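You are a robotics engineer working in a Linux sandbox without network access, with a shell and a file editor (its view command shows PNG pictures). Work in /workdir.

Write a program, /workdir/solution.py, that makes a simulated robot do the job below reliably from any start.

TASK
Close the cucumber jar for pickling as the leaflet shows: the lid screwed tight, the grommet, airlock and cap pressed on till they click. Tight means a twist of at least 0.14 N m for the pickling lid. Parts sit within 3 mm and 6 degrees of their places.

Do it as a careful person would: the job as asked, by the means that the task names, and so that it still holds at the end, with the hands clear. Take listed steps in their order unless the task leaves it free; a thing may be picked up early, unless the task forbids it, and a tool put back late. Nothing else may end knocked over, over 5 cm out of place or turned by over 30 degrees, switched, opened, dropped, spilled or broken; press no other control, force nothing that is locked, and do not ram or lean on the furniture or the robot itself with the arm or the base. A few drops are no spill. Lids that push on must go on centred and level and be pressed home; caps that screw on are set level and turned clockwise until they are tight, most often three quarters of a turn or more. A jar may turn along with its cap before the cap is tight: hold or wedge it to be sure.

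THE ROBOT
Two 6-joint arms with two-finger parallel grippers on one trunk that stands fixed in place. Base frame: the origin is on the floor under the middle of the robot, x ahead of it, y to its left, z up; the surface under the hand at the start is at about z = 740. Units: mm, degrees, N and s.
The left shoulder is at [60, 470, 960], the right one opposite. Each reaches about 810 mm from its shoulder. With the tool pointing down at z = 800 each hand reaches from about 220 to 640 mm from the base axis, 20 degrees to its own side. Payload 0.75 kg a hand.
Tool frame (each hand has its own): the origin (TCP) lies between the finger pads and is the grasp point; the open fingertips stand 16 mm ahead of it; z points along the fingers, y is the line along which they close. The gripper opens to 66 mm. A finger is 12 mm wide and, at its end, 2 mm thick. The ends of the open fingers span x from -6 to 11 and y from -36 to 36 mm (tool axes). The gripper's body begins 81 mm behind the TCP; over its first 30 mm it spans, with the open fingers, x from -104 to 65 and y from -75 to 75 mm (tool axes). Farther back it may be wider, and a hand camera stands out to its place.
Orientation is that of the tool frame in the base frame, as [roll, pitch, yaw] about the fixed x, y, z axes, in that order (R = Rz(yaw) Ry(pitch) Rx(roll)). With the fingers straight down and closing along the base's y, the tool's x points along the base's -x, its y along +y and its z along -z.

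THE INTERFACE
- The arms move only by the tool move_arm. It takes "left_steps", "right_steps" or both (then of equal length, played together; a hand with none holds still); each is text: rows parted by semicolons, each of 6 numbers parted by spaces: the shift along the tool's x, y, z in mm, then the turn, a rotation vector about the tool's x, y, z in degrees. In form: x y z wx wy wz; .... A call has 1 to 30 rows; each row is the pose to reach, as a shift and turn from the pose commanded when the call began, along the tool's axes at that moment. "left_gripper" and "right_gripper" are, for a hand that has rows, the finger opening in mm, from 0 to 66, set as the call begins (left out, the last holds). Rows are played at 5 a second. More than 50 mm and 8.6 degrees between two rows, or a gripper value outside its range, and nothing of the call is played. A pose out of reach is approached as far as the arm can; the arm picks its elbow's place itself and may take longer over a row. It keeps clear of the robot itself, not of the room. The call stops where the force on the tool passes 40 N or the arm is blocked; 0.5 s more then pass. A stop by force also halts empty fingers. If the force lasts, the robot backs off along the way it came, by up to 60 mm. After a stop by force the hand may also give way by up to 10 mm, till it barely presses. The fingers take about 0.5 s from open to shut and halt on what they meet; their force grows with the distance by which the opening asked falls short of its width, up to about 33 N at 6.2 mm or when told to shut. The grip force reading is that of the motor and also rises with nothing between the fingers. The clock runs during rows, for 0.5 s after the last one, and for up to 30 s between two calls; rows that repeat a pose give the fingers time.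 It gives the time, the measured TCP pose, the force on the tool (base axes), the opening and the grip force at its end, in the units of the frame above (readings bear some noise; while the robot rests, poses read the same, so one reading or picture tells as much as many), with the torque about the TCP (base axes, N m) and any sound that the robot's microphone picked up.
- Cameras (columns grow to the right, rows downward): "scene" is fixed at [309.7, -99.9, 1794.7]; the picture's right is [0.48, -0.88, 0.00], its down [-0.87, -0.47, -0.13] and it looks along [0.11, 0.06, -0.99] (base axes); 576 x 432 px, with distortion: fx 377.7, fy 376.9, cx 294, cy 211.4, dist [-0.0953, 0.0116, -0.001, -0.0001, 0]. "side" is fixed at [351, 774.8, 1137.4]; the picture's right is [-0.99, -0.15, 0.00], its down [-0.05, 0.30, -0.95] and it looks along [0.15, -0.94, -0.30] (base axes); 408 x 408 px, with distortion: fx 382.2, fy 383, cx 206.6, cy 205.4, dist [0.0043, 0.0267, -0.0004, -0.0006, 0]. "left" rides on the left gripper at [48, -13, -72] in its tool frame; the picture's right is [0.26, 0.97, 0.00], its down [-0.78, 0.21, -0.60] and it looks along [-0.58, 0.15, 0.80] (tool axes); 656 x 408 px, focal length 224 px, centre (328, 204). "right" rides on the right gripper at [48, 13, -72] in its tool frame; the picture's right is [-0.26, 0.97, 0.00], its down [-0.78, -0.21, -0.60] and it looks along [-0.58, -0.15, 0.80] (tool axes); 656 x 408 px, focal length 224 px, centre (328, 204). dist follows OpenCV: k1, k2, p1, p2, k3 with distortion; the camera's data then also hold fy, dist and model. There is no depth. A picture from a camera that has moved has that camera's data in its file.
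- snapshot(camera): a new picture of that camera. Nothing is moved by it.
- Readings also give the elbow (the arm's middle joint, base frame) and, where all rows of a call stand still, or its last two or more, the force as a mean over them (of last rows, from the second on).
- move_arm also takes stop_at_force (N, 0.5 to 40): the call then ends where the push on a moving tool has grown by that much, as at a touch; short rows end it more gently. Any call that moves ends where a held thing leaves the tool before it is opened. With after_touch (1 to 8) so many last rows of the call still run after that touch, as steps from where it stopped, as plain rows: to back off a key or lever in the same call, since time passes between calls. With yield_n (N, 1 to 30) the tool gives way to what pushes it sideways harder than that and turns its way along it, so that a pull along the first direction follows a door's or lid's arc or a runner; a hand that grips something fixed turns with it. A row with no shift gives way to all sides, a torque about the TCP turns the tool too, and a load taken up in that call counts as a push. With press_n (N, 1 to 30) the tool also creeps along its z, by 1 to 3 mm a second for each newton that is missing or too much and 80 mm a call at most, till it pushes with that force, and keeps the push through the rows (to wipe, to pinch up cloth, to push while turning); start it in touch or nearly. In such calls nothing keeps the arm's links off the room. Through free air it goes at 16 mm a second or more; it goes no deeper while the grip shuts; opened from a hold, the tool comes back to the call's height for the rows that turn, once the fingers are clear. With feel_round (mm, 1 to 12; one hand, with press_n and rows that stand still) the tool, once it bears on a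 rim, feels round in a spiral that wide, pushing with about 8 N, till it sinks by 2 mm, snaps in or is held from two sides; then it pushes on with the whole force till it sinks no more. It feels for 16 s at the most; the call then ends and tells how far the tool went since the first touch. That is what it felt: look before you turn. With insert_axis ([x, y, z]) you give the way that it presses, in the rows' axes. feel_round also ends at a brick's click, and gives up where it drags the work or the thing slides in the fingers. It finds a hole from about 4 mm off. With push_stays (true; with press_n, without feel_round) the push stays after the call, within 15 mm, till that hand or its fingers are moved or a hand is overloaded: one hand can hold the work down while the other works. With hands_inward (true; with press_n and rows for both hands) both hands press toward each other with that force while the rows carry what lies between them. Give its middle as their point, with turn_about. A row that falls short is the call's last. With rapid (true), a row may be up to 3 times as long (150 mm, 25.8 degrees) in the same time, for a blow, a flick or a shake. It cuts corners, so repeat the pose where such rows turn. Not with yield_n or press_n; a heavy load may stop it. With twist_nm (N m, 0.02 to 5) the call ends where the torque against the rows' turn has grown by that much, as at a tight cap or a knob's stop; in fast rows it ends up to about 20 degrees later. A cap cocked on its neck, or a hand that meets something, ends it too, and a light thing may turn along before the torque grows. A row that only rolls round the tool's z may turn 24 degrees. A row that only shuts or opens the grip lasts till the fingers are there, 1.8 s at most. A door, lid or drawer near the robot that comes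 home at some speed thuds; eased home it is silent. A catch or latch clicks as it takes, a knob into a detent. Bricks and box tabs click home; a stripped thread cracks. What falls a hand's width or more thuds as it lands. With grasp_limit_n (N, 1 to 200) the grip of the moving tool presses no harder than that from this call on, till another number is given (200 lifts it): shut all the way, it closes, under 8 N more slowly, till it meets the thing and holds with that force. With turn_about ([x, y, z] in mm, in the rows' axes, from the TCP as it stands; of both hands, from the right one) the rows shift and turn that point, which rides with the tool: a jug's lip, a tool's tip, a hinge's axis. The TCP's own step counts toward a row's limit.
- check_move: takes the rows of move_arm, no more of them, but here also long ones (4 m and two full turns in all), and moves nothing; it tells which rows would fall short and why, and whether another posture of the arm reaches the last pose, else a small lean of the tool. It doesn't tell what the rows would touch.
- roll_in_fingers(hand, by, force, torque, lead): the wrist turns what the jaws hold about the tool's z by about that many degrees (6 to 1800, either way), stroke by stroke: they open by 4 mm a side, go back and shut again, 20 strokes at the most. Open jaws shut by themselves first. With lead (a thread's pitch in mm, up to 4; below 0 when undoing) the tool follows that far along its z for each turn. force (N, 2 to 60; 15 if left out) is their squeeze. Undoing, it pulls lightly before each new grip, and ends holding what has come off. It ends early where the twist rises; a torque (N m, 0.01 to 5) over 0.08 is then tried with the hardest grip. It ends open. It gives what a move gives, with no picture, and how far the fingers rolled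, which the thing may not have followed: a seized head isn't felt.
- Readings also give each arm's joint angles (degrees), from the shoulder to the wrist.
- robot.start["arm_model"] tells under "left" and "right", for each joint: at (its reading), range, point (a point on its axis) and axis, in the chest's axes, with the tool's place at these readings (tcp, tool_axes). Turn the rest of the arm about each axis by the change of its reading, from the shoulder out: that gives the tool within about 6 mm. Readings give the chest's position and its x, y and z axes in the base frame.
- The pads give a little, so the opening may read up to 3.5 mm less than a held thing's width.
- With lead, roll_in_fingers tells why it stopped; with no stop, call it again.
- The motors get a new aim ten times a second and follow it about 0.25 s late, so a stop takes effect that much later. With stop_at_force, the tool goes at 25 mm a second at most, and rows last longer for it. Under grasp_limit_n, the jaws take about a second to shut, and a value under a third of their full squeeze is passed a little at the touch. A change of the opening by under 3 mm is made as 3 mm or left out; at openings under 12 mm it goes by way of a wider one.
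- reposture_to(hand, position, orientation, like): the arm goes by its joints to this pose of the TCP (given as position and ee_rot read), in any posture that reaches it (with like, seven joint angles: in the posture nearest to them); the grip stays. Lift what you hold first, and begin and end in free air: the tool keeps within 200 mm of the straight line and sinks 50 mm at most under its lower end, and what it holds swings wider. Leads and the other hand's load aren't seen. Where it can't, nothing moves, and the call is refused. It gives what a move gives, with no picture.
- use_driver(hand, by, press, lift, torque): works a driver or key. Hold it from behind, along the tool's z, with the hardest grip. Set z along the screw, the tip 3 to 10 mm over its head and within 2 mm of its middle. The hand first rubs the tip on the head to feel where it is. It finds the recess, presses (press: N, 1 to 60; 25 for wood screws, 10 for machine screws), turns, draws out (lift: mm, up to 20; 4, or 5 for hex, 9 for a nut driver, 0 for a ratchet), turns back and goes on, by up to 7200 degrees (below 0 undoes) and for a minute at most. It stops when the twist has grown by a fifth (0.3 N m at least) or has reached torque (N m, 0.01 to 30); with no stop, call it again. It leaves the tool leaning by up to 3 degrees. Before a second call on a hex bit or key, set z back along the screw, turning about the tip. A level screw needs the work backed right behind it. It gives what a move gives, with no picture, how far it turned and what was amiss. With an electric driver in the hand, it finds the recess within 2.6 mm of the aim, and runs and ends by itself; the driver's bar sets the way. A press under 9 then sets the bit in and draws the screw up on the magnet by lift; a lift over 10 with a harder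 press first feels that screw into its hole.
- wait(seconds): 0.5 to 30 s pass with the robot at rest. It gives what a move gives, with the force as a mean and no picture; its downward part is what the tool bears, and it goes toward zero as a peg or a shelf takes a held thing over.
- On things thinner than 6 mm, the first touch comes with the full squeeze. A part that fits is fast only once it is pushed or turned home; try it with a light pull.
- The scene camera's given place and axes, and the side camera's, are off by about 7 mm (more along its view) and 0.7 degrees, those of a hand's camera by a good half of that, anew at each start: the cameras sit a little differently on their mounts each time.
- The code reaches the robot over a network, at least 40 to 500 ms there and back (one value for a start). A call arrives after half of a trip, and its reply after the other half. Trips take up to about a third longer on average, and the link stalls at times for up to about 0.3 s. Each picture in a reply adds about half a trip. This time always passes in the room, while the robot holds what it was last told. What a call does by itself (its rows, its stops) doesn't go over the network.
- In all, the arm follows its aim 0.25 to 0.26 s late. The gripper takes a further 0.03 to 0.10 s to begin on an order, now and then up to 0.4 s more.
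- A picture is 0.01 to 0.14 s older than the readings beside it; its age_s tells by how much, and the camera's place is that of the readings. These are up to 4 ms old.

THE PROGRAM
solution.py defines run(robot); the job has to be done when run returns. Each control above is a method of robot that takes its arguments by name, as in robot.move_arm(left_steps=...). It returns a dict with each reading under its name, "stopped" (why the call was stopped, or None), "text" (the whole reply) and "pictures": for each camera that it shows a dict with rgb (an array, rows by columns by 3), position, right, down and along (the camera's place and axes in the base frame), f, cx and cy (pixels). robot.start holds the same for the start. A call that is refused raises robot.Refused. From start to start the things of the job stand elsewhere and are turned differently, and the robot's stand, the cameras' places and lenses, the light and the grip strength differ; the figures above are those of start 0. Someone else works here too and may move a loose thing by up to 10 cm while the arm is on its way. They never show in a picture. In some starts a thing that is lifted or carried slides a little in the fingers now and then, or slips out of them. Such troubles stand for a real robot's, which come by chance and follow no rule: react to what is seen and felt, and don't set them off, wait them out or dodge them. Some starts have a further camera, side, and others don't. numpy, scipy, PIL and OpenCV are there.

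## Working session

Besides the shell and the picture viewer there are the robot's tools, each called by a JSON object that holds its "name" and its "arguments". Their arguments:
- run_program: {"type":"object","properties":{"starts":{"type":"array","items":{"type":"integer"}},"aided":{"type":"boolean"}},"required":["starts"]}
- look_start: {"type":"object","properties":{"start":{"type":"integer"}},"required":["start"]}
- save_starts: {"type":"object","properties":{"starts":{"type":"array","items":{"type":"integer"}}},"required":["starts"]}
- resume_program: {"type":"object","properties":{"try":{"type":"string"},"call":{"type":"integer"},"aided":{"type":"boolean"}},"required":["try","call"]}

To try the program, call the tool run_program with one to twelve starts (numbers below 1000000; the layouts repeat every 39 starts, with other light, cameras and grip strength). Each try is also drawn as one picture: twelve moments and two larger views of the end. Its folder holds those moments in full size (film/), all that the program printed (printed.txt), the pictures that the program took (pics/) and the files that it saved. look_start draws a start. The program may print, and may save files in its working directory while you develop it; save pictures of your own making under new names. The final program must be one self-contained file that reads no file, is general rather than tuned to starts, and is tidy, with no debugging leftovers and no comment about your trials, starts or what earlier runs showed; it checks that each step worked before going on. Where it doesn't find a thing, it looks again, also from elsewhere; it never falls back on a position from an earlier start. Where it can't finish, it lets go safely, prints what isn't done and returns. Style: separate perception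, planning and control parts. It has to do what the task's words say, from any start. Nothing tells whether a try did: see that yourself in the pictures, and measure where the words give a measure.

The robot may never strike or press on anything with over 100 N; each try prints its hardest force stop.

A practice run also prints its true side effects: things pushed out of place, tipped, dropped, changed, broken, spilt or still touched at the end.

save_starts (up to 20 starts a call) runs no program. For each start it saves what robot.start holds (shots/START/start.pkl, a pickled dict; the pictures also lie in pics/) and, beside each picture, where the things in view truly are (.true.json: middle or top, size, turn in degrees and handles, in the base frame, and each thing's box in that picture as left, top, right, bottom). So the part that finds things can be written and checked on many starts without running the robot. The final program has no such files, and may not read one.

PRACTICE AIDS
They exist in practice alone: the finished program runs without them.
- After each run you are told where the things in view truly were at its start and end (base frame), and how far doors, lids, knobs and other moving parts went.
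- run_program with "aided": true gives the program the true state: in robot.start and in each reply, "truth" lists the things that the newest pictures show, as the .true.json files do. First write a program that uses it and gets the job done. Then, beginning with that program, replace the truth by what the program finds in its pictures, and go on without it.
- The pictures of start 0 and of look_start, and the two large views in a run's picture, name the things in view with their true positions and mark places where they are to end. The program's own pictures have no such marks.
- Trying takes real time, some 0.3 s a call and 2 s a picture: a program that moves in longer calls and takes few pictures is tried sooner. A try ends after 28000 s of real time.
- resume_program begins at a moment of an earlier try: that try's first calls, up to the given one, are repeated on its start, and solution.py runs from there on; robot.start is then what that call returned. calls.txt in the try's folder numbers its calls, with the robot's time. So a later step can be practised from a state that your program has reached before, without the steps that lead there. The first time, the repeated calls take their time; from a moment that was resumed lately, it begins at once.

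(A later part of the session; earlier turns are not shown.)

```bash
cd /workdir && cat dev/src/30_planning.py
```

```text
# =============================================================================================
# Planning: grasps, clearances and routes
# =============================================================================================

@dataclass(frozen=True)
class Grip:
    """Where a part is taken: the radius and middle height of that zone, and how hard."""
    radius: float
    height: float
    floor: float = 0.0         # the fingertips stay above this height of the part
    force: float = 0.0
    margin: float = 0.0        # gap between each open finger and the part

    @property
    def opening(self):
        return 2 * (self.radius + self.margin)


# The usual grip of each part comes first; further ones are for tight places.
GRIPS = {PRESS: [Grip(6.7, 28, 17, 25, 6)],
         WEIGHT: [Grip(14.7, 26, 16, 30, 4)],
         LID: [Grip(20.5, 28, 20, 60, 7)],
         GROMMET: [Grip(12.9, 13.5, 9.8, 2.5, 6)],
         AIRLOCK: [Grip(16.5, 70, 50, 30, 8), Grip(16.5, 70, 50, 30, 3.5),
                   Grip(16.5, 82, 62, 30, 3.5), Grip(16.5, 52, 36, 30, 3.5)],
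         FLOAT: [Grip(11.5, 35, 30, 10, 4)],
         CAP: [Grip(20.0, 8, 3, 10, 6)]}
# Where the fingertips bear on the parts that are pressed home.
TOUCHES = {GROMMET: Grip(7.5, GROMMET.height), AIRLOCK: Grip(14.5, AIRLOCK.height),
           CAP: Grip(3.0, CAP.height)}
FINGERTIP_X, FINGERTIP_Z = 2.5, 18.0
WIDE_OPEN = 66.0
HOVER = 55.0
CLEARANCE = 6.0
RELAY_COST = 4.0
TILTS = np.r_[np.arange(-48.0, 49, 6), np.arange(54.0, 127, 9), np.arange(-126.0, -53, 9)]
HEADING_STEP = 5.0
HEADINGS = np.arange(0.0, 360, HEADING_STEP)

# Balls (x, y, z, radius) that cover a finger, y outward from its pad, and the rest of the hand.
FINGER_BALLS = np.array([[0, 1.5, 16, 2], [6, 1.5, 16, 2], [-3, 3.5, 4, 4], [8, 3.5, 4, 4],
                         [-6, 6.5, -9, 6.5], [8, 6.5, -9, 6.5], [-8, 12, -25, 11],
                         [10, 12, -25, 11], [0, 18, -45, 22], [0, 22, -68, 24]])
HAND_BALLS = np.array([[0, -53, -99, 29], [0, -18, -100, 27], [0, 18, -100, 27],
                       [0, 53, -99, 29], [0, 0, -130, 36], [0, 0, -158, 46], [0, 0, -197, 38],
                       [54, 0, -82, 28], [40, 0, -115, 25], [-48, 0, -128, 30],
                       [-76, 0, -130, 34], [-88, -12, -121, 25], [-88, 12, -121, 25]])
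# Balls round the forearm's two links: how far behind the wrist, how far to the side, radius.
FORELINK_BALLS = np.array([[25, 0, 33], [52, 0, 32], [85, 0, 32], [60, 20, 29], [80, 20, 29],
                           [98, 20, 29]])
HINDLINK_BALLS = np.array([[120, 0, 33], [150, -12, 29], [150, 12, 29], [180, -18, 29],
                           [180, 18, 29], [215, -26, 29], [215, 26, 29]])
STAND_FRONT, STAND_TOP, ARM_BASE_RADIUS, ARM_BASE_TOP = 178.0, 838.0, 75.0, 1010.0
LEAFLET_HEIGHT, LEAFLET_DEPTH, LEAFLET_LEAN = 268.0, 200.0, np.radians(28.0)
FIELD_MARGIN = 80


@cache
def nearness_field(shape):
    """FIELD_MARGIN less the distance from the part, over radius and height in half mm."""
    size = 2 * int(shape.height + 2 * FIELD_MARGIN), 2 * int(shape.radius + FIELD_MARGIN)
    outside = np.ones(size, np.uint8)
    corners = 2 * (np.array(shape.profile) + [0, FIELD_MARGIN])
    cv2.fillPoly(outside, [np.round(corners).astype(np.int32)], 0)
    return np.maximum(FIELD_MARGIN - cv2.distanceTransform(outside, cv2.DIST_L2, 5) / 2, 0)


def distance_to(thing, points):
    offset = points - thing.foot
    height = offset @ thing.axis
    radius = np.sqrt(np.maximum(np.sum(offset**2, axis=-1) - height**2, 0))
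    cells = 2 * np.stack([radius, height + FIELD_MARGIN], axis=-1)
    return FIELD_MARGIN - sample(nearness_field(thing.shape), cells)


def distance_to_leaflet(leaflet, points):
    axes = np.column_stack([leaflet.away, np.cross(UP, leaflet.away), UP])
    depth, across, height = np.moveaxis((points - leaflet.foot) @ axes, -1, 0)
    return np.maximum.reduce([height * np.sin(LEAFLET_LEAN) - depth * np.cos(LEAFLET_LEAN),
                              height - LEAFLET_HEIGHT, np.abs(across) - leaflet.half_width,
                              depth - LEAFLET_DEPTH])


def distance_to_fixtures(points):
    """The distance from the robot's own stand, from the table's far corners and from its back."""
    x, y, z = np.moveaxis(points, -1, 0)
    return np.minimum.reduce([
        np.hypot(np.maximum(x - STAND_FRONT, 0), np.maximum(z - STAND_TOP, 0)),
        np.maximum(np.hypot(x - 60, np.abs(y) - 470) - ARM_BASE_RADIUS, z - ARM_BASE_TOP),
        np.maximum.reduce([740 - x, 380 - np.abs(y), z - 960]), 860 - x])


def tilted_axis(tilt):
    """A part's axis in the tool frame when the fingers lean by tilt against it."""
    return -about(1, tilt)[:, 2]


def held_pose(shape, grip, tilt):
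    """The part in the tool frame when it is gripped with this tilt."""
    axis = tilted_axis(tilt)
    room = grip.height - grip.floor - 5 * abs(axis[0])
    depth = np.clip(room / -axis[2], 2.5, 10) if abs(tilt) < 50 else min(grip.radius, 9)
    return Thing(shape, np.array([FINGERTIP_X, 0, FINGERTIP_Z - depth]) - grip.height * axis, axis)


def pressed_pose(shape, tilt):
    """The part in the tool frame when the fingertips touch its top with this tilt."""
    axis = tilted_axis(tilt)
    tips = FINGER_EDGES[1:3] * [1, 0, 1]
    shares = np.exp(-tips @ axis)
    return Thing(shape, shares @ tips / shares.sum() - shape.height * axis, axis)


@dataclass(frozen=True)
class Stance:
    """A way to have a part at the fingers: arm, grip, the part in the tool frame, heading."""
    side: str
    grip: Grip
    held: Thing
    heading: float = 0.0
    cost: float = np.inf

    @property
    def pinch(self):
        """The point of the tool that lies on the part's axis, between the fingers."""
        return self.held.at(self.grip.height)

    def tool(self, thing):
        axes = frame_along(thing.axis) @ about(2, self.heading) @ frame_along(self.held.axis).T
        return thing.foot - axes @ self.held.foot, axes

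    def charged(self, cost):
        return replace(self, cost=self.cost + cost)


def costs_of(stances):
    return np.array([stance.cost for stance in stances])


def awkwardness(q):
    """A cost of postures that grows near the limits, the stretched arm and the straight wrist."""
    spare = np.minimum.reduce([np.min(q - JOINT_MIN, axis=-1), np.min(JOINT_MAX - q, axis=-1),
                               q[..., 2] - 17, q[..., 4] - 7])
    cost = ((q[..., 3] / 70)**2 + (q[..., 5] / 110)**2 + (np.maximum(50 - q[..., 2], 0) / 20)**2
            + (np.maximum(35 - q[..., 4], 0) / 18)**2 + 3 * np.maximum(7 - spare, 0))
    return np.where(spare > 0.5, cost, np.inf)


def tightness(gap):
    """A cost of narrow gaps."""
    cost = 4 / np.maximum(gap - 4, 1) + 5 * np.maximum(CLEARANCE - gap, 0)
    return np.where(gap > 0.5, cost, np.inf)


class Planner:
    """Finds stances, ways to bring a part to the jar, routes and places to look from."""

    def __init__(self, world):
        self.world, self.rig = world, world.rig
        self.shunned = []          # arms and their joint angles at which a step has failed

    def clearance(self, side, q, opening, load=None, close=(), things=None):
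        """The least gap between arm, hand or load and the room at each set of joint angles.

        The fingers may come nearer to the table and to the shapes in close than to the rest.
        """
        elbow, wrist, tcp, axes = self.rig.chain(side, q)
        fingers = both_fingers(FINGER_BALLS[:, :3], opening).reshape(-1, 3)
        carried = load.hull(10).reshape(-1, 3) if load else np.zeros((0, 3))
        local = np.vstack([fingers, HAND_BALLS[:, :3], carried])
        back = unit(elbow - wrist)
        points = [tcp[:, None] + local @ np.swapaxes(axes, 1, 2)]
        for balls, pointer in ((FORELINK_BALLS, SIDES[side] * axes[..., 2]), (HINDLINK_BALLS, UP)):
            ways = np.stack([back, unit(np.cross(pointer, back))], axis=1)
            points.append(wrist[:, None] + balls[:, :2] @ ways)
        points = np.concatenate(points, axis=1)
        radii = np.r_[FINGER_BALLS[:, 3], FINGER_BALLS[:, 3], HAND_BALLS[:, 3],
                      np.zeros(len(carried)), FORELINK_BALLS[:, 2], HINDLINK_BALLS[:, 2]]
        grace = 5.5 * (np.arange(len(radii)) < len(fingers))
        gaps = [points[..., 2] - TABLE_Z + grace, distance_to_fixtures(points)]
        if self.world.leaflet:
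            gaps.append(distance_to_leaflet(self.world.leaflet, points))
        for thing in self.world.others() if things is None else things:
            gaps.append(distance_to(thing, points) + grace * (thing.shape in close))
        return np.min(np.minimum.reduce(gaps) - radii, axis=1)

    def joints(self, stance, thing, rise=0.0):
        tcp, axes = stance.tool(thing)
        return self.rig.joints(stance.side, tcp + np.multiply.outer(rise, UP), axes)

    def heading_costs(self, stance, thing, rise):
        """For each heading, the cost of coming straight down on the thing from rise above it."""
        stance = replace(stance, heading=HEADINGS)
        levels = [self.joints(stance, thing, share * rise) for share in (0, 0.25, 0.6, 1)]
        costs = np.max([awkwardness(q) for q in levels], axis=0)
        costs[np.any(np.abs(levels[0] - levels[-1]) > 40, axis=1)] = np.inf
        usable = np.isfinite(costs)
        if usable.any():
            things = self.world.others(thing.shape) + [thing]
            close = [thing.shape] + (self.world.stack if thing.foot[2] > TABLE_Z + 100 else [])
            gaps = self.clearance(stance.side, np.vstack([q[usable] for q in levels]),
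                                  stance.grip.opening, None, close, things)
            costs[usable] += tightness(gaps.reshape(len(levels), -1).min(axis=0))
            for side, q in self.shunned:
                apart = np.abs(levels[0][usable] - q).max(axis=1)
                costs[usable] += 2.5 * (side == stance.side) * np.exp(-(apart / 20)**2)
        return costs

    def headed(self, stance, thing, rise=HOVER):
        """The stance with its best heading on the thing; its cost is infinite if it has none."""
        costs = self.heading_costs(stance, thing, rise)
        return replace(stance, heading=HEADINGS[np.argmin(costs)], cost=costs.min())

    def stances(self, thing, grips, rise=HOVER):
        """The best stance on the thing for each arm, grip and tilt."""
        lean = angle_between(thing.axis, UP)
        stances = []
        for side, grip, tilt in product(SIDES, grips, TILTS):
            stance = Stance(side, grip, held_pose(thing.shape, grip, tilt))
            slant = abs(abs(tilt) - lean)
            if slant <= (95 if thing.shape is AIRLOCK else 50):
                stance = self.headed(stance, thing, rise)
            stances.append(stance.charged((slant / 30)**2 + (grip is not grips[0])))
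        return stances

    def pressing(self, thing, side):
        """The stance to press on a part's top with the fingertips, of this arm if it suits."""
        stances = [self.headed(Stance(arm, TOUCHES[thing.shape], pressed_pose(thing.shape, tilt)),
                               thing, 40).charged((tilt / 12)**2 + 3 * (arm != side))
                   for arm, tilt in product(SIDES, TILTS[np.abs(TILTS) < 50])]
        if not np.isfinite(costs_of(stances).min()):
            raise Trouble(f"neither arm can press on the {thing.shape.name}")
        return stances[np.argmin(costs_of(stances))]

    def stroke(self, lid, side):
        """The stance to begin a clockwise stroke on the lid with, and the angle that it allows."""
        grip, options = GRIPS[LID][0], []
        for arm, tilt in product(SIDES, TILTS[np.abs(TILTS) < 50]):
            stance = Stance(arm, grip, held_pose(LID, grip, tilt), HEADINGS)
            costs, q = self.heading_costs(stance, lid, 25), self.joints(stance, lid)
            smooth = np.abs(q - np.roll(q, 1, axis=0)).max(axis=1) < 2.5 * HEADING_STEP
            smooth &= np.roll(costs, 1) < 9
            for start in np.flatnonzero(costs < 9):
                steps = np.argmin(np.r_[smooth[start - np.arange(int(160 / HEADING_STEP))], False])
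                span = steps * HEADING_STEP
                if span >= 30:
                    mean = costs[start - np.arange(steps + 1)].mean()
                    cost = 300 / span + (tilt / 20)**2 + 0.5 * mean + (arm != side)
                    options.append((replace(stance, heading=HEADINGS[start], cost=cost), span))
        if not options:
            raise Trouble("neither arm can turn the lid")
        return min(options, key=lambda option: option[0].cost)

    def free_spots(self, shape, count):
        """Places on the table, spread out and clear of everything, to set a part down at."""
        grid = np.array(list(product(np.arange(330.0, 580, 20), np.arange(-300.0, 301, 20))))
        room = np.min([np.linalg.norm(grid - thing.middle[:2], axis=1)
                       - (70 if thing.shape in (JAR, AIRLOCK) else thing.shape.radius + 10)
                       for thing in self.world.others(shape)], axis=0)
        leaflet = self.world.leaflet
        if leaflet:
            room = np.minimum(room, (leaflet.foot[:2] - grid) @ leaflet.away[:2] - 10)
        room -= max(shape.radius, shape.height / 2)
        merit = np.minimum(room, 40) - 0.15 * np.linalg.norm(grid - [330, 0], axis=1)
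        merit[room < 8] = -np.inf
        spots = []
        while len(spots) < count and np.isfinite(merit.max()):
            spots.append(grid[np.argmax(merit)])
            merit[np.linalg.norm(grid - spots[-1], axis=1) < 55] = -np.inf
        return spots

    def rests(self, shape, lying=False):
        """Poses in which a part can be left on the table to be taken again in another way."""
        axes = [] if shape is AIRLOCK else [UP]
        if shape is AIRLOCK or lying:
            axes += level_axes(6, lying_lean(shape))
        spots = self.free_spots(shape, 8 if len(axes) == 1 else 4)
        return [resting(shape, spot, axis) for spot, axis in product(spots, axes)]

    def cheapest_way(self, thing, goal, rise, grips):
        """The cost of bringing a part to its goal, the first stance, and where that leg ends."""
        picks, finish = self.stances(thing, grips), costs_of(self.stances(goal, grips, rise))
        direct = costs_of(picks) + finish
        if direct.min() < RELAY_COST + 2 * finish.min():
            return direct.min(), picks[np.argmin(direct)], goal
        rests = self.rests(thing.shape, lying=thing.axis[2] < -0.5)
        table = np.array([finish] + [costs_of(self.stances(rest, grips)) for rest in rests])
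        onward = np.r_[0.0, np.full(len(rests), np.inf)]
        for _ in range(2):
            best = np.min(table + onward[:, None], axis=0)
            onward[1:] = RELAY_COST + np.min(table[1:] + best, axis=1)
        total = costs_of(picks) + table + onward[:, None]
        rest, pick = np.unravel_index(np.argmin(total), total.shape)
        return total.min(), picks[pick], ([goal] + rests)[rest]

    def first_leg(self, thing, goal, rise):
        """The stance to take a part with and where to bring it: the goal, or a rest on the way."""
        grips = GRIPS[thing.shape]
        cost, stance, end = self.cheapest_way(thing, goal, rise, grips[:1])
        if cost > 20 and len(grips) > 1:
            cost, stance, end = self.cheapest_way(thing, goal, rise, grips)
        if not np.isfinite(cost):
            raise Trouble(f"no grasp brings the {thing.shape.name} to the jar")
        return stance, end

    def route(self, side, start, end, opening, load=None):
        """Joint angles to pass through on a clear way from start to end."""
        def raised(q):
            vias = [q + [0, -lift, fold, 0, (lift - fold) * np.cos(np.radians(q[3])), 0]
                    for lift in (9, 20, 34) for fold in (0, lift, 2 * lift)]
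            for via in vias:
                via[4] = np.clip(via[4], 15, 118)
            return [q] + [via for via in vias if np.isfinite(awkwardness(via))]

        if not np.isfinite(end).all():
            raise Trouble("a pose is out of reach")
        ends = self.clearance(side, np.array([start, end]), opening, load)
        paths = [np.array([start, a, b, end]) for a, b in product(raised(start), raised(end))]
        paths.sort(key=lambda path: np.abs(np.diff(path, axis=0)).max(axis=1).sum())
        best, best_spare = None, -12.0
        for path in paths:
            q = np.vstack([np.linspace(a, b, int(np.abs(b - a).max() / 2) + 2)
                           for a, b in zip(path, path[1:])])
            tcp = self.rig.tool(side, q)[0]
            wanted = [gap - 2 + 0.15 * np.linalg.norm(tcp - tcp[i], axis=1)
                      for gap, i in zip(ends, (0, -1))]
            gaps = self.clearance(side, q, opening, load)
            spare = np.min(gaps - np.minimum(np.minimum(*wanted), 24))
            if spare >= 0:
                return list(path[1:])
            if spare > best_spare and gaps.min() > min(ends.min() - 1, 3):
                best, best_spare = list(path[1:]), spare
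        if best is None:
            raise Trouble("there is no clear way for the arm")
        return best

    def over(self, side, point, load):
        """The cost and the joint angles of having a hand at a point in free air, looking down."""
        heading, tilt = np.array(list(product(HEADINGS, np.arange(-12.0, 61, 12)))).T
        q = self.rig.joints(side, point, hand_axes(heading, tilt))
        costs = awkwardness(q) + (tilt / 30)**2
        usable = np.isfinite(costs)
        if usable.any():
            costs[usable] += tightness(self.clearance(side, q[usable], WIDE_OPEN, load) - 8)
        return costs.min(), q[np.argmin(costs)]

    def outlook(self, view, q, target, opening, load=None, slant=35.0):
        """Joint angles near q from which a hand's camera sees the target, at most at this slant.

        The view is any of that camera; it tells the lens and what the fingers and load hide.
        """
        side, view = view.camera, copy(view)
        view.q, view.opening = q, opening
        tcp, axes = self.rig.tool(side, q)
        free = self.rig.aim(view).free_of([load.carried(tcp, axes)] if load else [])
        free = cv2.erode(free, np.ones((9, 9)), borderValue=0)
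        shape = target.shape
        marks = target.points(shape.radius, shape.height * np.array([[0.75], [1]]),
                              np.arange(0, 6.2, 0.4)).reshape(-1, 3)
        across = np.arange(-150.0, 151, 20 if slant < 20 else 25)
        places = tcp + np.array(list(product(across, across, (0.0, 30.0, 70.0))))
        options, costs = [], []
        for swing, nod in product((0, -25, 25), (0, 13, 26, -13)):
            turned = about(2, swing) @ axes @ about(1, nod)
            seen = sample(free, view.project(tcp + (marks - places[:, None]) @ turned @ axes.T))
            rays = places + turned @ self.rig.mount(side)[0] - target.at(shape.height)
            options.append(self.rig.joints(side, places, turned))
            costs.append(np.linalg.norm(places - tcp, axis=1) / 250 + abs(swing) / 120
                         + abs(nod) / 80 + 3 * np.maximum(0.85 - seen.mean(axis=1), 0)
                         + np.maximum(angle_between(rays, UP) - slant, 0) / 30)
        options, costs = np.vstack(options), np.concatenate(costs)
        costs += 0.05 * awkwardness(options) + (np.abs(options - q).max(axis=1) > 50)
        best = [i for i in np.argsort(costs)[:600] if np.isfinite(costs[i])]
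        gaps = self.clearance(side, np.vstack([q, options[best]]), opening, load)
        clear = options[best][gaps[1:] > min(gaps[0] - 1, 18)]
        return clear[0] if len(clear) else q
```

```bash
cd /workdir && cat dev/src/45_skills.py
```

```text
# Poses of the left hand for looking round: TCP, heading, tilt and sideways lean.
SURVEY = (((260, 200, 1060), 0, -5, 0), ((430, 190, 1050), 25, -12, -14),
          ((440, 300, 1040), 10, -6, 14), ((380, 400, 1050), 85, 12, 10),
          ((290, 300, 1070), 55, -15, -14))
PARKED = ((300, 540, 1110), 10, 0, 0)
STEEP = 3.0                    # the slant of a look from straight above


def posture(side, tcp, heading, tilt, lean, lift=0.0):
    s = SIDES[side]
    axes = hand_axes(s * heading, tilt) @ about(0, s * lean)
    return arm_joints(side, np.array(tcp) * [1.0, -s, 1.0] + lift * UP, axes)


def table_poses(shape, fallen=False):
    """The ways in which a part may rest on the table, at the origin."""
    if shape is AIRLOCK:
        axes = level_axes(24)[:12] + [-UP] * fallen
    elif shape in (GROMMET, FLOAT, CAP) and fallen:
        axes = [UP, -UP] + level_axes(12, lying_lean(shape)) * (shape is not CAP)
    else:
        axes = [UP]
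    return [resting(shape, axis=axis) for axis in axes]


class Skills:
    """Looking, carrying and feeling, with one arm at a time while the other one is parked."""

    def __init__(self, robot):
        self.body, self.world = Body(robot), World()
        self.planner, self.rig = Planner(self.world), self.world.rig
        self.views = {}            # the newest view of each camera
        self.working = None        # the arm that is not parked
        self.hold = None           # the stance in which a part is held

    # ---- Moving

    @property
    def arm(self):
        return self.body.arms[self.working]

    def load_of(self, side):
        """The part in a hand, in its tool frame."""
        return self.hold.held if self.hold and self.hold.side == side else None

    @property
    def load(self):
        return self.load_of(self.working)

    def tool(self):
        return self.rig.tool(self.working, self.arm.q)

    def feel(self):
        """Checks after a move that the load is still held and that the arm has met nothing."""
        if self.hold and self.body.arms[self.hold.side].opening < self.hold.grip.radius:
            shape, self.hold = self.hold.held.shape, None
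            raise Trouble(f"the {shape.name} has slipped out of the fingers")
        if self.body.leaning:
            raise Trouble("the arm has touched something")

    def go(self, side, q, opening=None):
        """Moves an arm on a clear way to these joint angles; an empty hand takes this opening."""
        if side != self.working:
            self.park()
        self.working = side
        opening = None if self.load else opening
        width = max(opening or 0, self.arm.opening)
        self.body.travel({side: self.planner.route(side, self.arm.q, q, width, self.load)}, opening)
        self.feel()

    def park(self):
        if self.working:
            self.go(self.working, posture(self.working, *PARKED))
        self.working = None

    def slide(self, stance, thing, end):
        """Moves the tool straight up or down to a height over its stance on a thing."""
        start = self.offset(stance, thing, stance.pinch)[2]
        rises = np.linspace(start, end, int(abs(end - start) / 20) + 2)[1:]
        self.body.travel({stance.side: self.planner.joints(stance, thing, rises)})
        self.feel()

    def back_off(self):
        """Takes the working hand up and away from whatever it is at, empty fingers opened."""
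        self.body.relax(self.working)
        if not self.load and self.arm.squeeze > 1.5:
            self.body.grip(self.working, min(self.arm.opening + 12, WIDE_OPEN))
        tcp, axes = self.tool()
        for way in (UP, -axes[:, 2]):
            path = self.rig.joints(self.working, tcp + np.outer([20, 40, 60], way), axes)
            if np.isfinite(awkwardness(path)).all() and np.abs(path - self.arm.q).max() < 40:
                self.body.travel({self.working: path})
                return

    def offset(self, stance, thing, point):
        """How far a point of the tool is from where the stance on the thing has it."""
        return -self.body.miss(stance.side, self.planner.joints(stance, thing), point)

    def step(self, stance, thing, point, height, **options):
        """One short move of a point of the tool toward a height over its place."""
        self.body.nudge(stance.side, self.planner.joints(stance, thing, height), point, **options)
        self.feel()
        return self.offset(stance, thing, point)

    def centre(self, stance, thing, point, height):
        for _ in range(8):
            if level_length(self.offset(stance, thing, point)) < 0.7:
                return
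            self.step(stance, thing, point, height)

    def feel_down(self, stance, thing, point, lowest, gates=()):
        """Lowers a point of the tool toward its place; tells whether it came to bear on something.

        It is centred anew just over each of the heights in gates.
        """
        offset, free, patience = self.offset(stance, thing, point), self.arm.force[2], 6
        for _ in range(40):
            height = offset[2]
            if height < lowest:
                break
            gate = max([gate for gate in gates if gate < height - 1], default=None)
            gap = height - (gate or 0)
            if gate and gap < 6 and level_length(offset) > 1 and patience:
                stride, patience = 0.4, patience - 1
            else:
                stride = np.clip(gap - 4.5, 3.5, 12)
            offset = self.step(stance, thing, point, max(height - stride, lowest - 1.5))
            stuck = height - offset[2] < 0.5 * stride
            if self.body.slipping or self.arm.force[2] > max(free, 1) + (2.5 if stuck else 6):
                return True
            if not stuck or stride < 1:
                free = max(free, self.arm.force[2])
        return False

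    # ---- Looking

    def view(self, camera):
        self.views[camera] = self.rig.aim(self.body.picture(camera))
        return self.views[camera]

    def survey(self):
        """Looks round with both hands, calibrates the arms and finds what is on the table."""
        views = []
        for lift in (0.0, 50.0):
            for pose in SURVEY + (PARKED,):
                self.body.travel({side: [posture(side, *pose, lift)] for side in SIDES})
                views += map(self.body.picture, ["scene"] if pose is PARKED else SIDES)
            if self.world.calibrate(views):
                break
        else:
            raise Trouble("too few parts are in sight to calibrate the cameras")
        self.views = {view.camera: view for view in views}
        for shape in (JAR, BLOCK) + PARTS:
            if shape not in self.world.things:
                if thing := self.world.search(table_poses(shape), views):
                    self.world.put(thing)
        self.world.leaflet = find_leaflet(self.views["scene"], self.world.others())

    def sweep(self, poses):
        """Looks for a part in one of these poses from more and more places, until it is found."""
        views = []
        sides = [side for side in SIDES if not self.load_of(side)]
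        for side in sorted(sides, key=lambda side: side != self.working):
            for pose in SURVEY:
                options = np.array([posture(side, *pose, lift) for lift in (0.0, 40.0, 80.0)])
                options = options[np.isfinite(awkwardness(options))]
                options = options[self.planner.clearance(side, options, WIDE_OPEN) > 25]
                if len(options):
                    self.go(side, options[0], WIDE_OPEN)
                    views.append(self.view(side))
                if len(views) > 1 and (thing := self.world.search(poses, views)):
                    return thing
        self.park()
        if thing := self.world.search(poses, [self.view("scene")] + views):
            return thing
        raise Trouble(f"the {poses[0].shape.name} is nowhere to be seen")

    def look(self, thing, side=None, q=None, opening=None, slant=35.0):
        """A view of a thing from a hand near these joint angles, or near where it is."""
        side, q = side or self.working, self.arm.q if q is None else q
        load = self.load_of(side)
        width = self.body.arms[side].opening if load or not opening else opening
        self.go(side, self.planner.outlook(self.views[side], q, thing, width, load, slant), opening)
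        return self.view(side)

    def look_down(self, thing):
        """A view of a thing from straight above, from an empty hand if one gets there."""
        top = max(other.hull()[..., 2].max() for other in [thing, *self.world.others()]
                  if level_length(other.middle - thing.middle) < 60)
        options = []
        for side in SIDES:
            load = self.load_of(side)
            height = top + 70 + (load.shape.height / 2 if load else 0)
            cost, q = self.planner.over(side, thing.middle * LEVEL + height * UP, load)
            options.append((cost + 3 * (side != self.working) + 15 * bool(load), side, q))
        cost, side, q = min(options, key=lambda option: option[0])
        if not np.isfinite(cost):
            raise Trouble(f"neither hand gets over the {thing.shape.name}")
        return self.look(thing, side, q, WIDE_OPEN, STEEP)

    def measure(self, shape, view):
        """Finds a part on the table anew in a close view, which also refines the calibration."""
        world, known = self.world, self.world.things[shape]
        fits = world.fit_either_way([view], known, spread_of(4, 1, 0, 4 * known.lying), 0.15)
        if not (fits and (fit := fits[0]).good):
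            return False
        if np.linalg.norm(fit.thing.foot - known.foot) > 3:
            world.put(fit.thing)
        world.sight(view, list(world.marks), 1.5)
        world.adjust([view])
        known = world.things[shape] if shape in world.marks else fit.thing
        fit = world.fit(view, known, spread_of(2, 0.5, 0, 2 * known.lying))
        if fit and fit.good:
            world.things[shape] = fit.thing
        return True

    def track(self, view, doubt=3.0, shape=None):
        """Finds the jar anew in a view, by its anchor or this part.

        Tells whether that was seen, or gives None where too much of it is hidden to tell.
        """
        known = self.world.things[shape or self.world.anchor]
        fit = self.world.fit(view, known, spread_of(doubt, 0.7), self.load)
        if not (fit and fit.good):
            return False if fit and fit.visible > 0.4 else None
        hazy = known.shape is JAR and self.load
        if not hazy or level_length(fit.thing.foot - known.foot) > 4:
            self.world.move_stack(fit.thing)
        return True

    def find_jar(self):
        """Looks at the jar from above, after searching the table for it if it has been moved."""
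        world = self.world
        if self.track(self.look_down(world.things[world.anchor]), 4):
            return
        shape = LID if LID in world.stack else JAR
        height = world.things[LID].foot[2] if shape is LID else TABLE_Z
        world.move_stack(self.sweep([Thing(shape, height * UP)]))
        if not self.track(self.look_down(world.things[world.anchor]), 5):
            raise Trouble("the jar does not show from above")

    def watch_load(self, view, closely=False):
        """Looks at the part in hand and takes note if it has slid between the fingers.

        Only a close watch heeds small shifts, and a part that the grip has put out of shape.
        """
        tcp, axes = self.tool()
        expected = self.load.carried(tcp, axes)
        squashed = max(2 * self.hold.grip.radius - self.arm.opening - 1, 0)
        if expected.shape is GROMMET and not closely:
            return

        def fitted(doubt):
            spread = np.diag([doubt, 0.3, doubt, 0.5, 1.5 * doubt, 0.5])
            return fit_outline(view, expected, spread @ block_diag(axes.T, axes.T))

        still = fitted(0.4)
        moved = still if still.support > 0.88 else max(fitted(2.0), fitted(6.0), key=Fit.merit)
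        slid = (np.linalg.norm(moved.thing.foot - expected.foot) > 2 + squashed
                or angle_between(moved.thing.axis, expected.axis) > 3 + squashed)
        if slid and moved.good and moved.support > max(0.72, still.support + 0.1):
            self.hold = replace(self.hold, held=moved.thing.seen_from(tcp, axes))
        elif closely and still.support > 0.7:
            self.hold = replace(self.hold, held=still.thing.seen_from(tcp, axes))

    # ---- Handling

    def close_on(self, stance, thing):
        grip = stance.grip
        for _ in range(5):
            offset = self.step(stance, thing, stance.pinch, 0.0, height_weight=1.5)
            if np.linalg.norm(offset) < 1.5:
                break
        if np.linalg.norm(offset) > 5:
            raise Trouble(f"the fingers do not get round the {thing.shape.name}")
        self.body.grip(stance.side, 0, 4 if grip.force > 8 else 9, grasp_limit_n=grip.force)
        if not -7 < self.arm.opening - 2 * grip.radius < 2.5:
            raise Trouble(f"the fingers did not close on the {thing.shape.name}")

    def grasp(self, stance, thing):
        """Shuts the fingers on a part, which then counts as held and centred between them."""
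        self.close_on(stance, thing)
        held, height = thing.seen_from(*self.tool()), stance.grip.height
        axis = unit(held.axis * [1, 0, 1])
        held = Thing(thing.shape, held.at(height) * [1, 0, 1] - height * axis, axis)
        self.hold = replace(stance, held=held)
        self.world.remove(thing.shape)

    def pick(self, stance):
        """Takes a part from where it lies and lifts it."""
        shape, side, world = stance.held.shape, stance.side, self.world
        known = world.things[shape]
        view = self.look(known, side, self.planner.joints(stance, known, HOVER), stance.grip.opening)
        seen, thing = self.measure(shape, view), world.things[shape]
        if (not seen or level_length(thing.middle - known.middle) > 20
                or angle_between(thing.axis, known.axis) > 20):
            raise Trouble(f"the {shape.name} is not where it was")
        hover = self.planner.joints(stance, thing, HOVER)
        if not np.abs(hover - self.arm.q).max() < 2:
            self.go(side, hover)
        self.slide(stance, thing, 7)
        fit = world.fit(self.view(side), thing, spread_of(1.5, 0.7, 0, 1.5 * thing.lying))
        if not (fit and fit.good):
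            raise Trouble(f"the {shape.name} is not between the fingers")
        self.grasp(stance, fit.thing)
        self.slide(stance, fit.thing, HOVER)
        self.watch_load(self.view(side))

    def let_go(self, stance, thing, rise):
        """Opens the fingers from a part that rests in this pose, and takes the hand up."""
        self.hold = None
        self.body.grip(stance.side, stance.grip.opening)
        self.world.put(thing)
        self.slide(stance, thing, rise)

    def set_down(self, rest):
        stance = self.planner.headed(self.hold, rest)
        if not np.isfinite(stance.cost):
            raise Trouble(f"the {rest.shape.name} cannot be set down there")
        self.go(stance.side, self.planner.joints(stance, rest, HOVER))
        self.slide(stance, rest, 6)
        self.feel_down(stance, rest, stance.pinch, -5.0)
        self.body.relax(stance.side)
        self.let_go(stance, rest.moved(self.offset(stance, rest, stance.pinch) * LEVEL), HOVER)

    def put_aside(self):
        """Sets the part in hand down wherever that is easiest."""
        rests = self.planner.rests(self.hold.held.shape, lying=True)
        self.set_down(min(rests, key=lambda rest: self.planner.headed(self.hold, rest).cost
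                          + 50 * rest.lying))
```

```bash
cd /workdir && cat dev/src/50_job.py
```

```text
# =============================================================================================
# The job
# =============================================================================================

@dataclass(frozen=True)
class Seat:
    """Heights of a part's underside over the table: where it enters, is let go and ends."""
    entry: float
    rest: float
    home: float
    clicks: int = 0            # how many fits have snapped in once this part is in place

    @property
    def gate(self):
        return self.entry - self.rest

    @property
    def rise(self):
        return self.gate + 22


SEATS = {PRESS: Seat(165, 122, 122), WEIGHT: Seat(165, 125.5, 125.5), LID: Seat(165, 159, 151.5),
         GROMMET: Seat(186.5, 180.5, 179, 1), AIRLOCK: Seat(196, 177, 176, 2),
         FLOAT: Seat(268, 241, 210, 2), CAP: Seat(268, 261, 260, 3)}
# Shifts of the aim for each try at an opening that a part has missed.
AIMS = np.array([[0, 0, 0], [0, 0, 0], [1.5, 0, 0], [-1.5, 0, 0], [0, 1.5, 0], [0, -1.5, 0]])
PUSHES = (9, 12, 15, 18, 21, 24, 27, 30, 33, 36, 40)
THREAD_PITCH = 6.0
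TIGHT = 0.14
ATTEMPTS = 6


class Job(Skills):
    """The leaflet's steps, each one checked and, if need be, done again."""

    def goal(self, shape):
        """The pose in which a part is to be let go."""
        things = self.world.things
        centre = things[LID if LID in self.world.stack else JAR].foot
        if shape is WEIGHT:
            stray = (things[PRESS].foot - centre) * LEVEL
            centre = centre + unit(stray) * max(level_length(stray) - 1, 0)
        return Thing(shape, centre * LEVEL + (TABLE_Z + SEATS[shape].rest) * UP)

    def on_table(self, shape):
        return shape in self.world.things and self.world.things[shape].foot[2] < TABLE_Z + 100

    def fetch(self, shape):
        """Gets a part into a hand that can put it in its place, by way of the table if need be."""
        rise = SEATS[shape].rise
        if self.hold and self.planner.headed(self.hold, self.goal(shape), rise).cost > 30:
            self.put_aside()
        for _ in range(5):
            if self.hold:
                return
            goal = self.goal(shape)
            stance, rest = self.planner.first_leg(self.world.things[shape], goal, rise)
            self.pick(stance)
            if rest is not goal:
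                self.set_down(rest)
        raise Trouble(f"the {shape.name} does not get to the jar")

    def aimed(self, shape):
        """The stance for the part in hand at its goal."""
        stance = self.planner.headed(self.hold, self.goal(shape), SEATS[shape].rise)
        if not np.isfinite(stance.cost):
            raise Trouble(f"the {shape.name} is held in a way that does not reach the jar")
        return stance

    def approach(self, shape):
        """Carries the part in hand to a little over its opening, looking at the jar on the way."""
        rise, stance = SEATS[shape].rise, self.aimed(shape)
        over = self.planner.joints(stance, self.goal(shape), rise)
        view = self.look(self.world.things[self.world.anchor], stance.side, over)
        self.watch_load(view)
        if not self.track(view):
            self.find_jar()
        stance = self.aimed(shape)
        self.go(stance.side, self.planner.joints(stance, self.goal(shape), rise))
        return stance

    def lower(self, stance, goal):
        """Lowers the part in hand toward its goal; tells whether it got there."""
        shape, foot = goal.shape, stance.held.foot
        lowest = {GROMMET: 2.0, FLOAT: 1.5}.get(shape, -5.0)
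        bears = self.feel_down(stance, goal, foot, lowest, [SEATS[shape].gate])
        if bears:
            self.body.relax(stance.side)
        self.watch_load(self.view(stance.side), closely=shape is GROMMET)
        height = self.offset(replace(stance, held=self.load), goal, self.load.foot)[2]
        if height < -3.5 and not bears and shape is not GROMMET:
            raise Trouble(f"nothing bears the {shape.name} where the jar was")
        return height < 3.5

    def insert(self, shape):
        """Puts the part in hand in its place and lets it go."""
        seat, stance = SEATS[shape], self.approach(shape)
        for aim in AIMS:
            self.slide(stance, self.goal(shape), seat.gate + 6)
            view = self.view(stance.side)
            self.watch_load(view, closely=shape in (GROMMET, AIRLOCK))
            seen = [self.track(view, 1.5, each) for each in (AIRLOCK, LID)
                    if each in self.world.stack]
            if False in seen and not any(seen):
                raise Trouble(f"the jar does not show under the {shape.name}")
            stance, goal = replace(stance, held=self.load), self.goal(shape).moved(aim)
            if self.lower(stance, goal):
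                break
        else:
            raise Trouble(f"the {shape.name} does not go in")
        if shape is AIRLOCK:
            self.shove(shape, stance.held.foot, [push for push in PUSHES if push <= 30])
        self.leave(stance, goal)

    def leave(self, stance, goal):
        """Lets go of a part at its goal; one that has play there is centred first."""
        seat, foot = SEATS[goal.shape], stance.held.foot
        if goal.shape in (PRESS, WEIGHT, FLOAT):
            self.centre(stance, goal, foot, self.offset(stance, goal, foot)[2] + 1)
        thing = goal.moved(self.offset(stance, goal, foot) * LEVEL)
        self.world.stack.append(goal.shape)
        self.let_go(stance, thing, seat.rise + 10)
        if goal.shape is FLOAT:
            self.world.put(thing.moved((seat.home - seat.rest) * UP))

    def stray(self, shape):
        """Looks at a part in the jar from above; tells how far it is off the jar's middle."""
        world = self.world
        view = self.look(world.things[JAR], opening=WIDE_OPEN, slant=STEEP)
        for each in (shape, JAR):
            fit = world.fit(view, world.things[each], spread_of(2, 0.7))
            if fit and fit.good:
                world.put(fit.thing)
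            elif each is shape:
                raise Trouble(f"the {shape.name} does not show in the jar")
        return level_length(world.things[shape].foot - world.things[JAR].foot)

    def centre_in_jar(self, shape):
        """Takes the press or the weight again and shifts it until it is in the jar's middle."""
        for allowed in (1.4, 1.8, 2.2):
            if self.stray(shape) < allowed:
                return
            thing, seat = self.world.things[shape], SEATS[shape]
            stances = [stance.charged(3 * (stance.side != self.working))
                       for stance in self.planner.stances(thing, GRIPS[shape], seat.rise)]
            stance = stances[np.argmin(costs_of(stances))]
            self.go(stance.side, self.planner.joints(stance, thing, seat.rise), stance.grip.opening)
            self.slide(stance, thing, 7)
            self.grasp(stance, thing)
            self.world.stack.remove(shape)
            goal = Thing(shape, self.world.things[JAR].foot * LEVEL + thing.foot[2] * UP)
            self.leave(self.hold, goal)
        if self.stray(shape) > 3:
            raise Trouble(f"the {shape.name} stays off the jar's middle")

    def swing(self, stance, lid, angle, push, step, **options):
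        """Turns the lid clockwise while pushing on it; tells how far it got and if it stopped."""
        angles = np.linspace(0, angle, int(np.ceil(angle / step)) + 1)[1:]
        path = self.planner.joints(replace(stance, heading=stance.heading - angles), lid,
                                   -angles * THREAD_PITCH / 360)
        before = self.tool()[1]
        stopped = self.body.bear(stance.side, path, push, stance.pinch, **options)
        return rotvec_of(before @ self.tool()[1].T)[2], stopped

    def screw(self):
        """Screws the lid tight, stroke by stroke; the push on it keeps the jar from turning."""
        world, seat = self.world, SEATS[LID]
        stance, span = self.planner.stroke(world.things[LID], self.working)
        side, opening = stance.side, stance.grip.opening
        self.go(side, self.planner.joints(stance, world.things[LID], 22), opening)
        for _ in range(int(900 / span) + 3):
            if not any(self.track(self.view(side)) for _ in range(2)):
                raise Trouble("the lid is not where it was")
            lid = world.things[LID]
            self.slide(stance, lid, 5)
            self.close_on(stance, lid)
            angle, stopped = self.swing(stance, lid, max(span - 12, 25), 6, 7.5, twist_nm=TIGHT)
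            lid = lid.moved(-angle * THREAD_PITCH / 360 * UP)
            turned, tight = replace(stance, heading=stance.heading - angle), False
            if stopped or self.arm.torque[2] > 1.5 * TIGHT:
                angle, _ = self.swing(turned, lid, 12, 14, 3)
                turned = replace(turned, heading=turned.heading - angle)
                tight = self.arm.torque[2] > TIGHT + 0.12
            self.body.relax(side)
            self.body.grip(side, opening)
            world.put(lid)
            if tight:
                self.slide(turned, lid, 25)
                if lid.foot[2] > TABLE_Z + seat.home + 3.5:
                    raise Trouble("the lid jams before it is down")
                return
            headings = np.linspace(turned.heading, stance.heading, int(span / 10) + 1)
            back = self.planner.joints(replace(stance, heading=headings), lid, 20)
            self.body.travel({side: [self.planner.joints(turned, lid, 8), *back]})
        raise Trouble("the lid does not get tight")

    def shove(self, shape, point, pushes):
        """Pushes straight down, harder each time, until the part is heard to snap in."""
        q = self.arm.q
        for push in pushes:
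            if self.body.clicks >= SEATS[shape].clicks:
                break
            if self.body.bear(self.working, [q] * 3, push, point):
                break
        self.body.relax(self.working)

    def press_home(self, shape):
        """Presses on a part with the fingertips until it clicks."""
        stance = self.planner.pressing(self.world.things[shape], self.working)
        over = self.planner.joints(stance, self.world.things[shape], 25)
        if stance.side != self.working:
            self.track(self.look(self.world.things[LID], stance.side, over))
        thing = self.world.things[shape]
        self.go(stance.side, self.planner.joints(stance, thing, 25), stance.grip.opening)
        self.slide(stance, thing, 11)
        if not self.feel_down(stance, thing, stance.pinch, -7.0, [1.0]):
            raise Trouble(f"the fingertips do not meet the {shape.name}")
        self.shove(shape, stance.pinch, PUSHES)
        self.slide(stance, thing, 35)
        if self.body.clicks < SEATS[shape].clicks:
            raise Trouble(f"the {shape.name} did not click")

    def inspect(self, shape):
        """Looks whether a part sits upright on the jar's axis, at about its height."""
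        world, seat = self.world, SEATS[shape]
        view = self.look(world.things[shape], opening=50, slant=STEEP if shape is FLOAT else 30)
        if shape is not LID:
            self.track(view, 2)
        known = world.things[shape]
        guess = Thing(shape, world.things[LID].foot * LEVEL + known.foot[2] * UP)
        play = {LID: 3.0, FLOAT: 2.0}.get(shape, 0.7)
        fit = world.fit(view, guess, spread_of(play, 2, 2))
        if not (fit and fit.good):
            raise Trouble(f"the {shape.name} does not show in its place")
        height = fit.thing.foot[2] - TABLE_Z
        highest = seat.home if shape is FLOAT else seat.rest
        if not seat.home - 4 < height < highest + 4 or angle_between(fit.thing.axis, UP) > 5:
            raise Trouble(f"the {shape.name} sits askew")
        if shape is LID:
            world.move_stack(Thing(LID, fit.thing.foot))
        else:
            world.put(guess)

    def fasten(self, shape):
        """Does what the leaflet asks once a part is in its place, and checks the outcome."""
        if shape in (PRESS, WEIGHT):
            self.centre_in_jar(shape)
            return
        self.inspect(shape)
        if shape is LID:
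            self.screw()
        elif self.body.clicks < SEATS[shape].clicks:
            self.press_home(AIRLOCK if shape is FLOAT else shape)
        else:
            return
        self.inspect(shape)

    def locate(self, shape):
        """Finds a part that is not held: on the jar, where it last lay, or anywhere else."""
        world, seat = self.world, SEATS[shape]
        if shape in world.stack:
            world.stack.remove(shape)
        if self.on_table(shape):
            if not self.measure(shape, self.look_down(world.things[shape])):
                world.remove(shape)
                world.put(self.sweep(table_poses(shape)))
            return
        heights = (seat.home, seat.rest, seat.entry)
        guesses = [Thing(shape, self.goal(shape).foot * LEVEL + (TABLE_Z + height) * UP)
                   for height in heights]
        world.put(guesses[-1])
        view = self.look_down(guesses[0])
        world.remove(shape)
        self.track(view)
        fits = [fit_outline(view, guess, spread_of(level, 2, lean))
                for guess, (level, lean) in product(guesses, ((1.5, 1.5), (6, 7)))]
        fit = max(fits, key=lambda fit: fit.good + fit.support)
        if not fit.good:
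            world.put(self.sweep(table_poses(shape, fallen=True)))
            return
        world.put(fit.thing)
        if fit.thing.foot[2] < TABLE_Z + seat.rest + 3.5 and angle_between(fit.thing.axis, UP) < 5:
            world.stack.append(shape)

    def recover(self, shape):
        """Backs off after trouble and finds out where the jar and the part are now."""
        if self.working:
            self.back_off()
        with suppress(Trouble):
            self.feel()
        if not self.on_table(shape):
            self.find_jar()
        if not self.hold:
            self.locate(shape)

    def place(self, shape):
        """One step of the leaflet, taken up again from how things are after any trouble."""
        self.planner.shunned = []
        for attempt in range(ATTEMPTS):
            try:
                if attempt:
                    self.recover(shape)
                if shape not in self.world.stack:
                    self.fetch(shape)
                    self.insert(shape)
                self.fasten(shape)
                return
            except Trouble as trouble:
                print(f"{shape.name}: {trouble}")
                if self.working:
                    self.planner.shunned.append((self.working, self.arm.q))
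        raise Trouble(f"the {shape.name} is not in place after {ATTEMPTS} attempts")

    def take_stock(self):
        """Finds the jar and the parts, looking again for any that the first look has missed."""
        self.survey()
        for shape in (JAR,) + PARTS:
            if shape not in self.world.things:
                self.world.put(self.sweep(table_poses(shape)))
        with suppress(Trouble):
            self.find_jar()

    def withdraw(self):
        """Sets down whatever is held and takes the hands clear."""
        for action in (self.back_off, self.put_aside, self.park):
            with suppress(Trouble):
                if self.working and (self.hold or action != self.put_aside):
                    action()


def run(robot):
    job, undone = Job(robot), list(PARTS)
    try:
        job.take_stock()
        while undone:
            job.place(undone[0])
            print(f"{undone.pop(0).name}: in place")
    except (Trouble, robot.Refused) as trouble:
        print(f"Stopped: {trouble}. Not done: {', '.join(shape.name for shape in undone)}.")
    job.withdraw()
```

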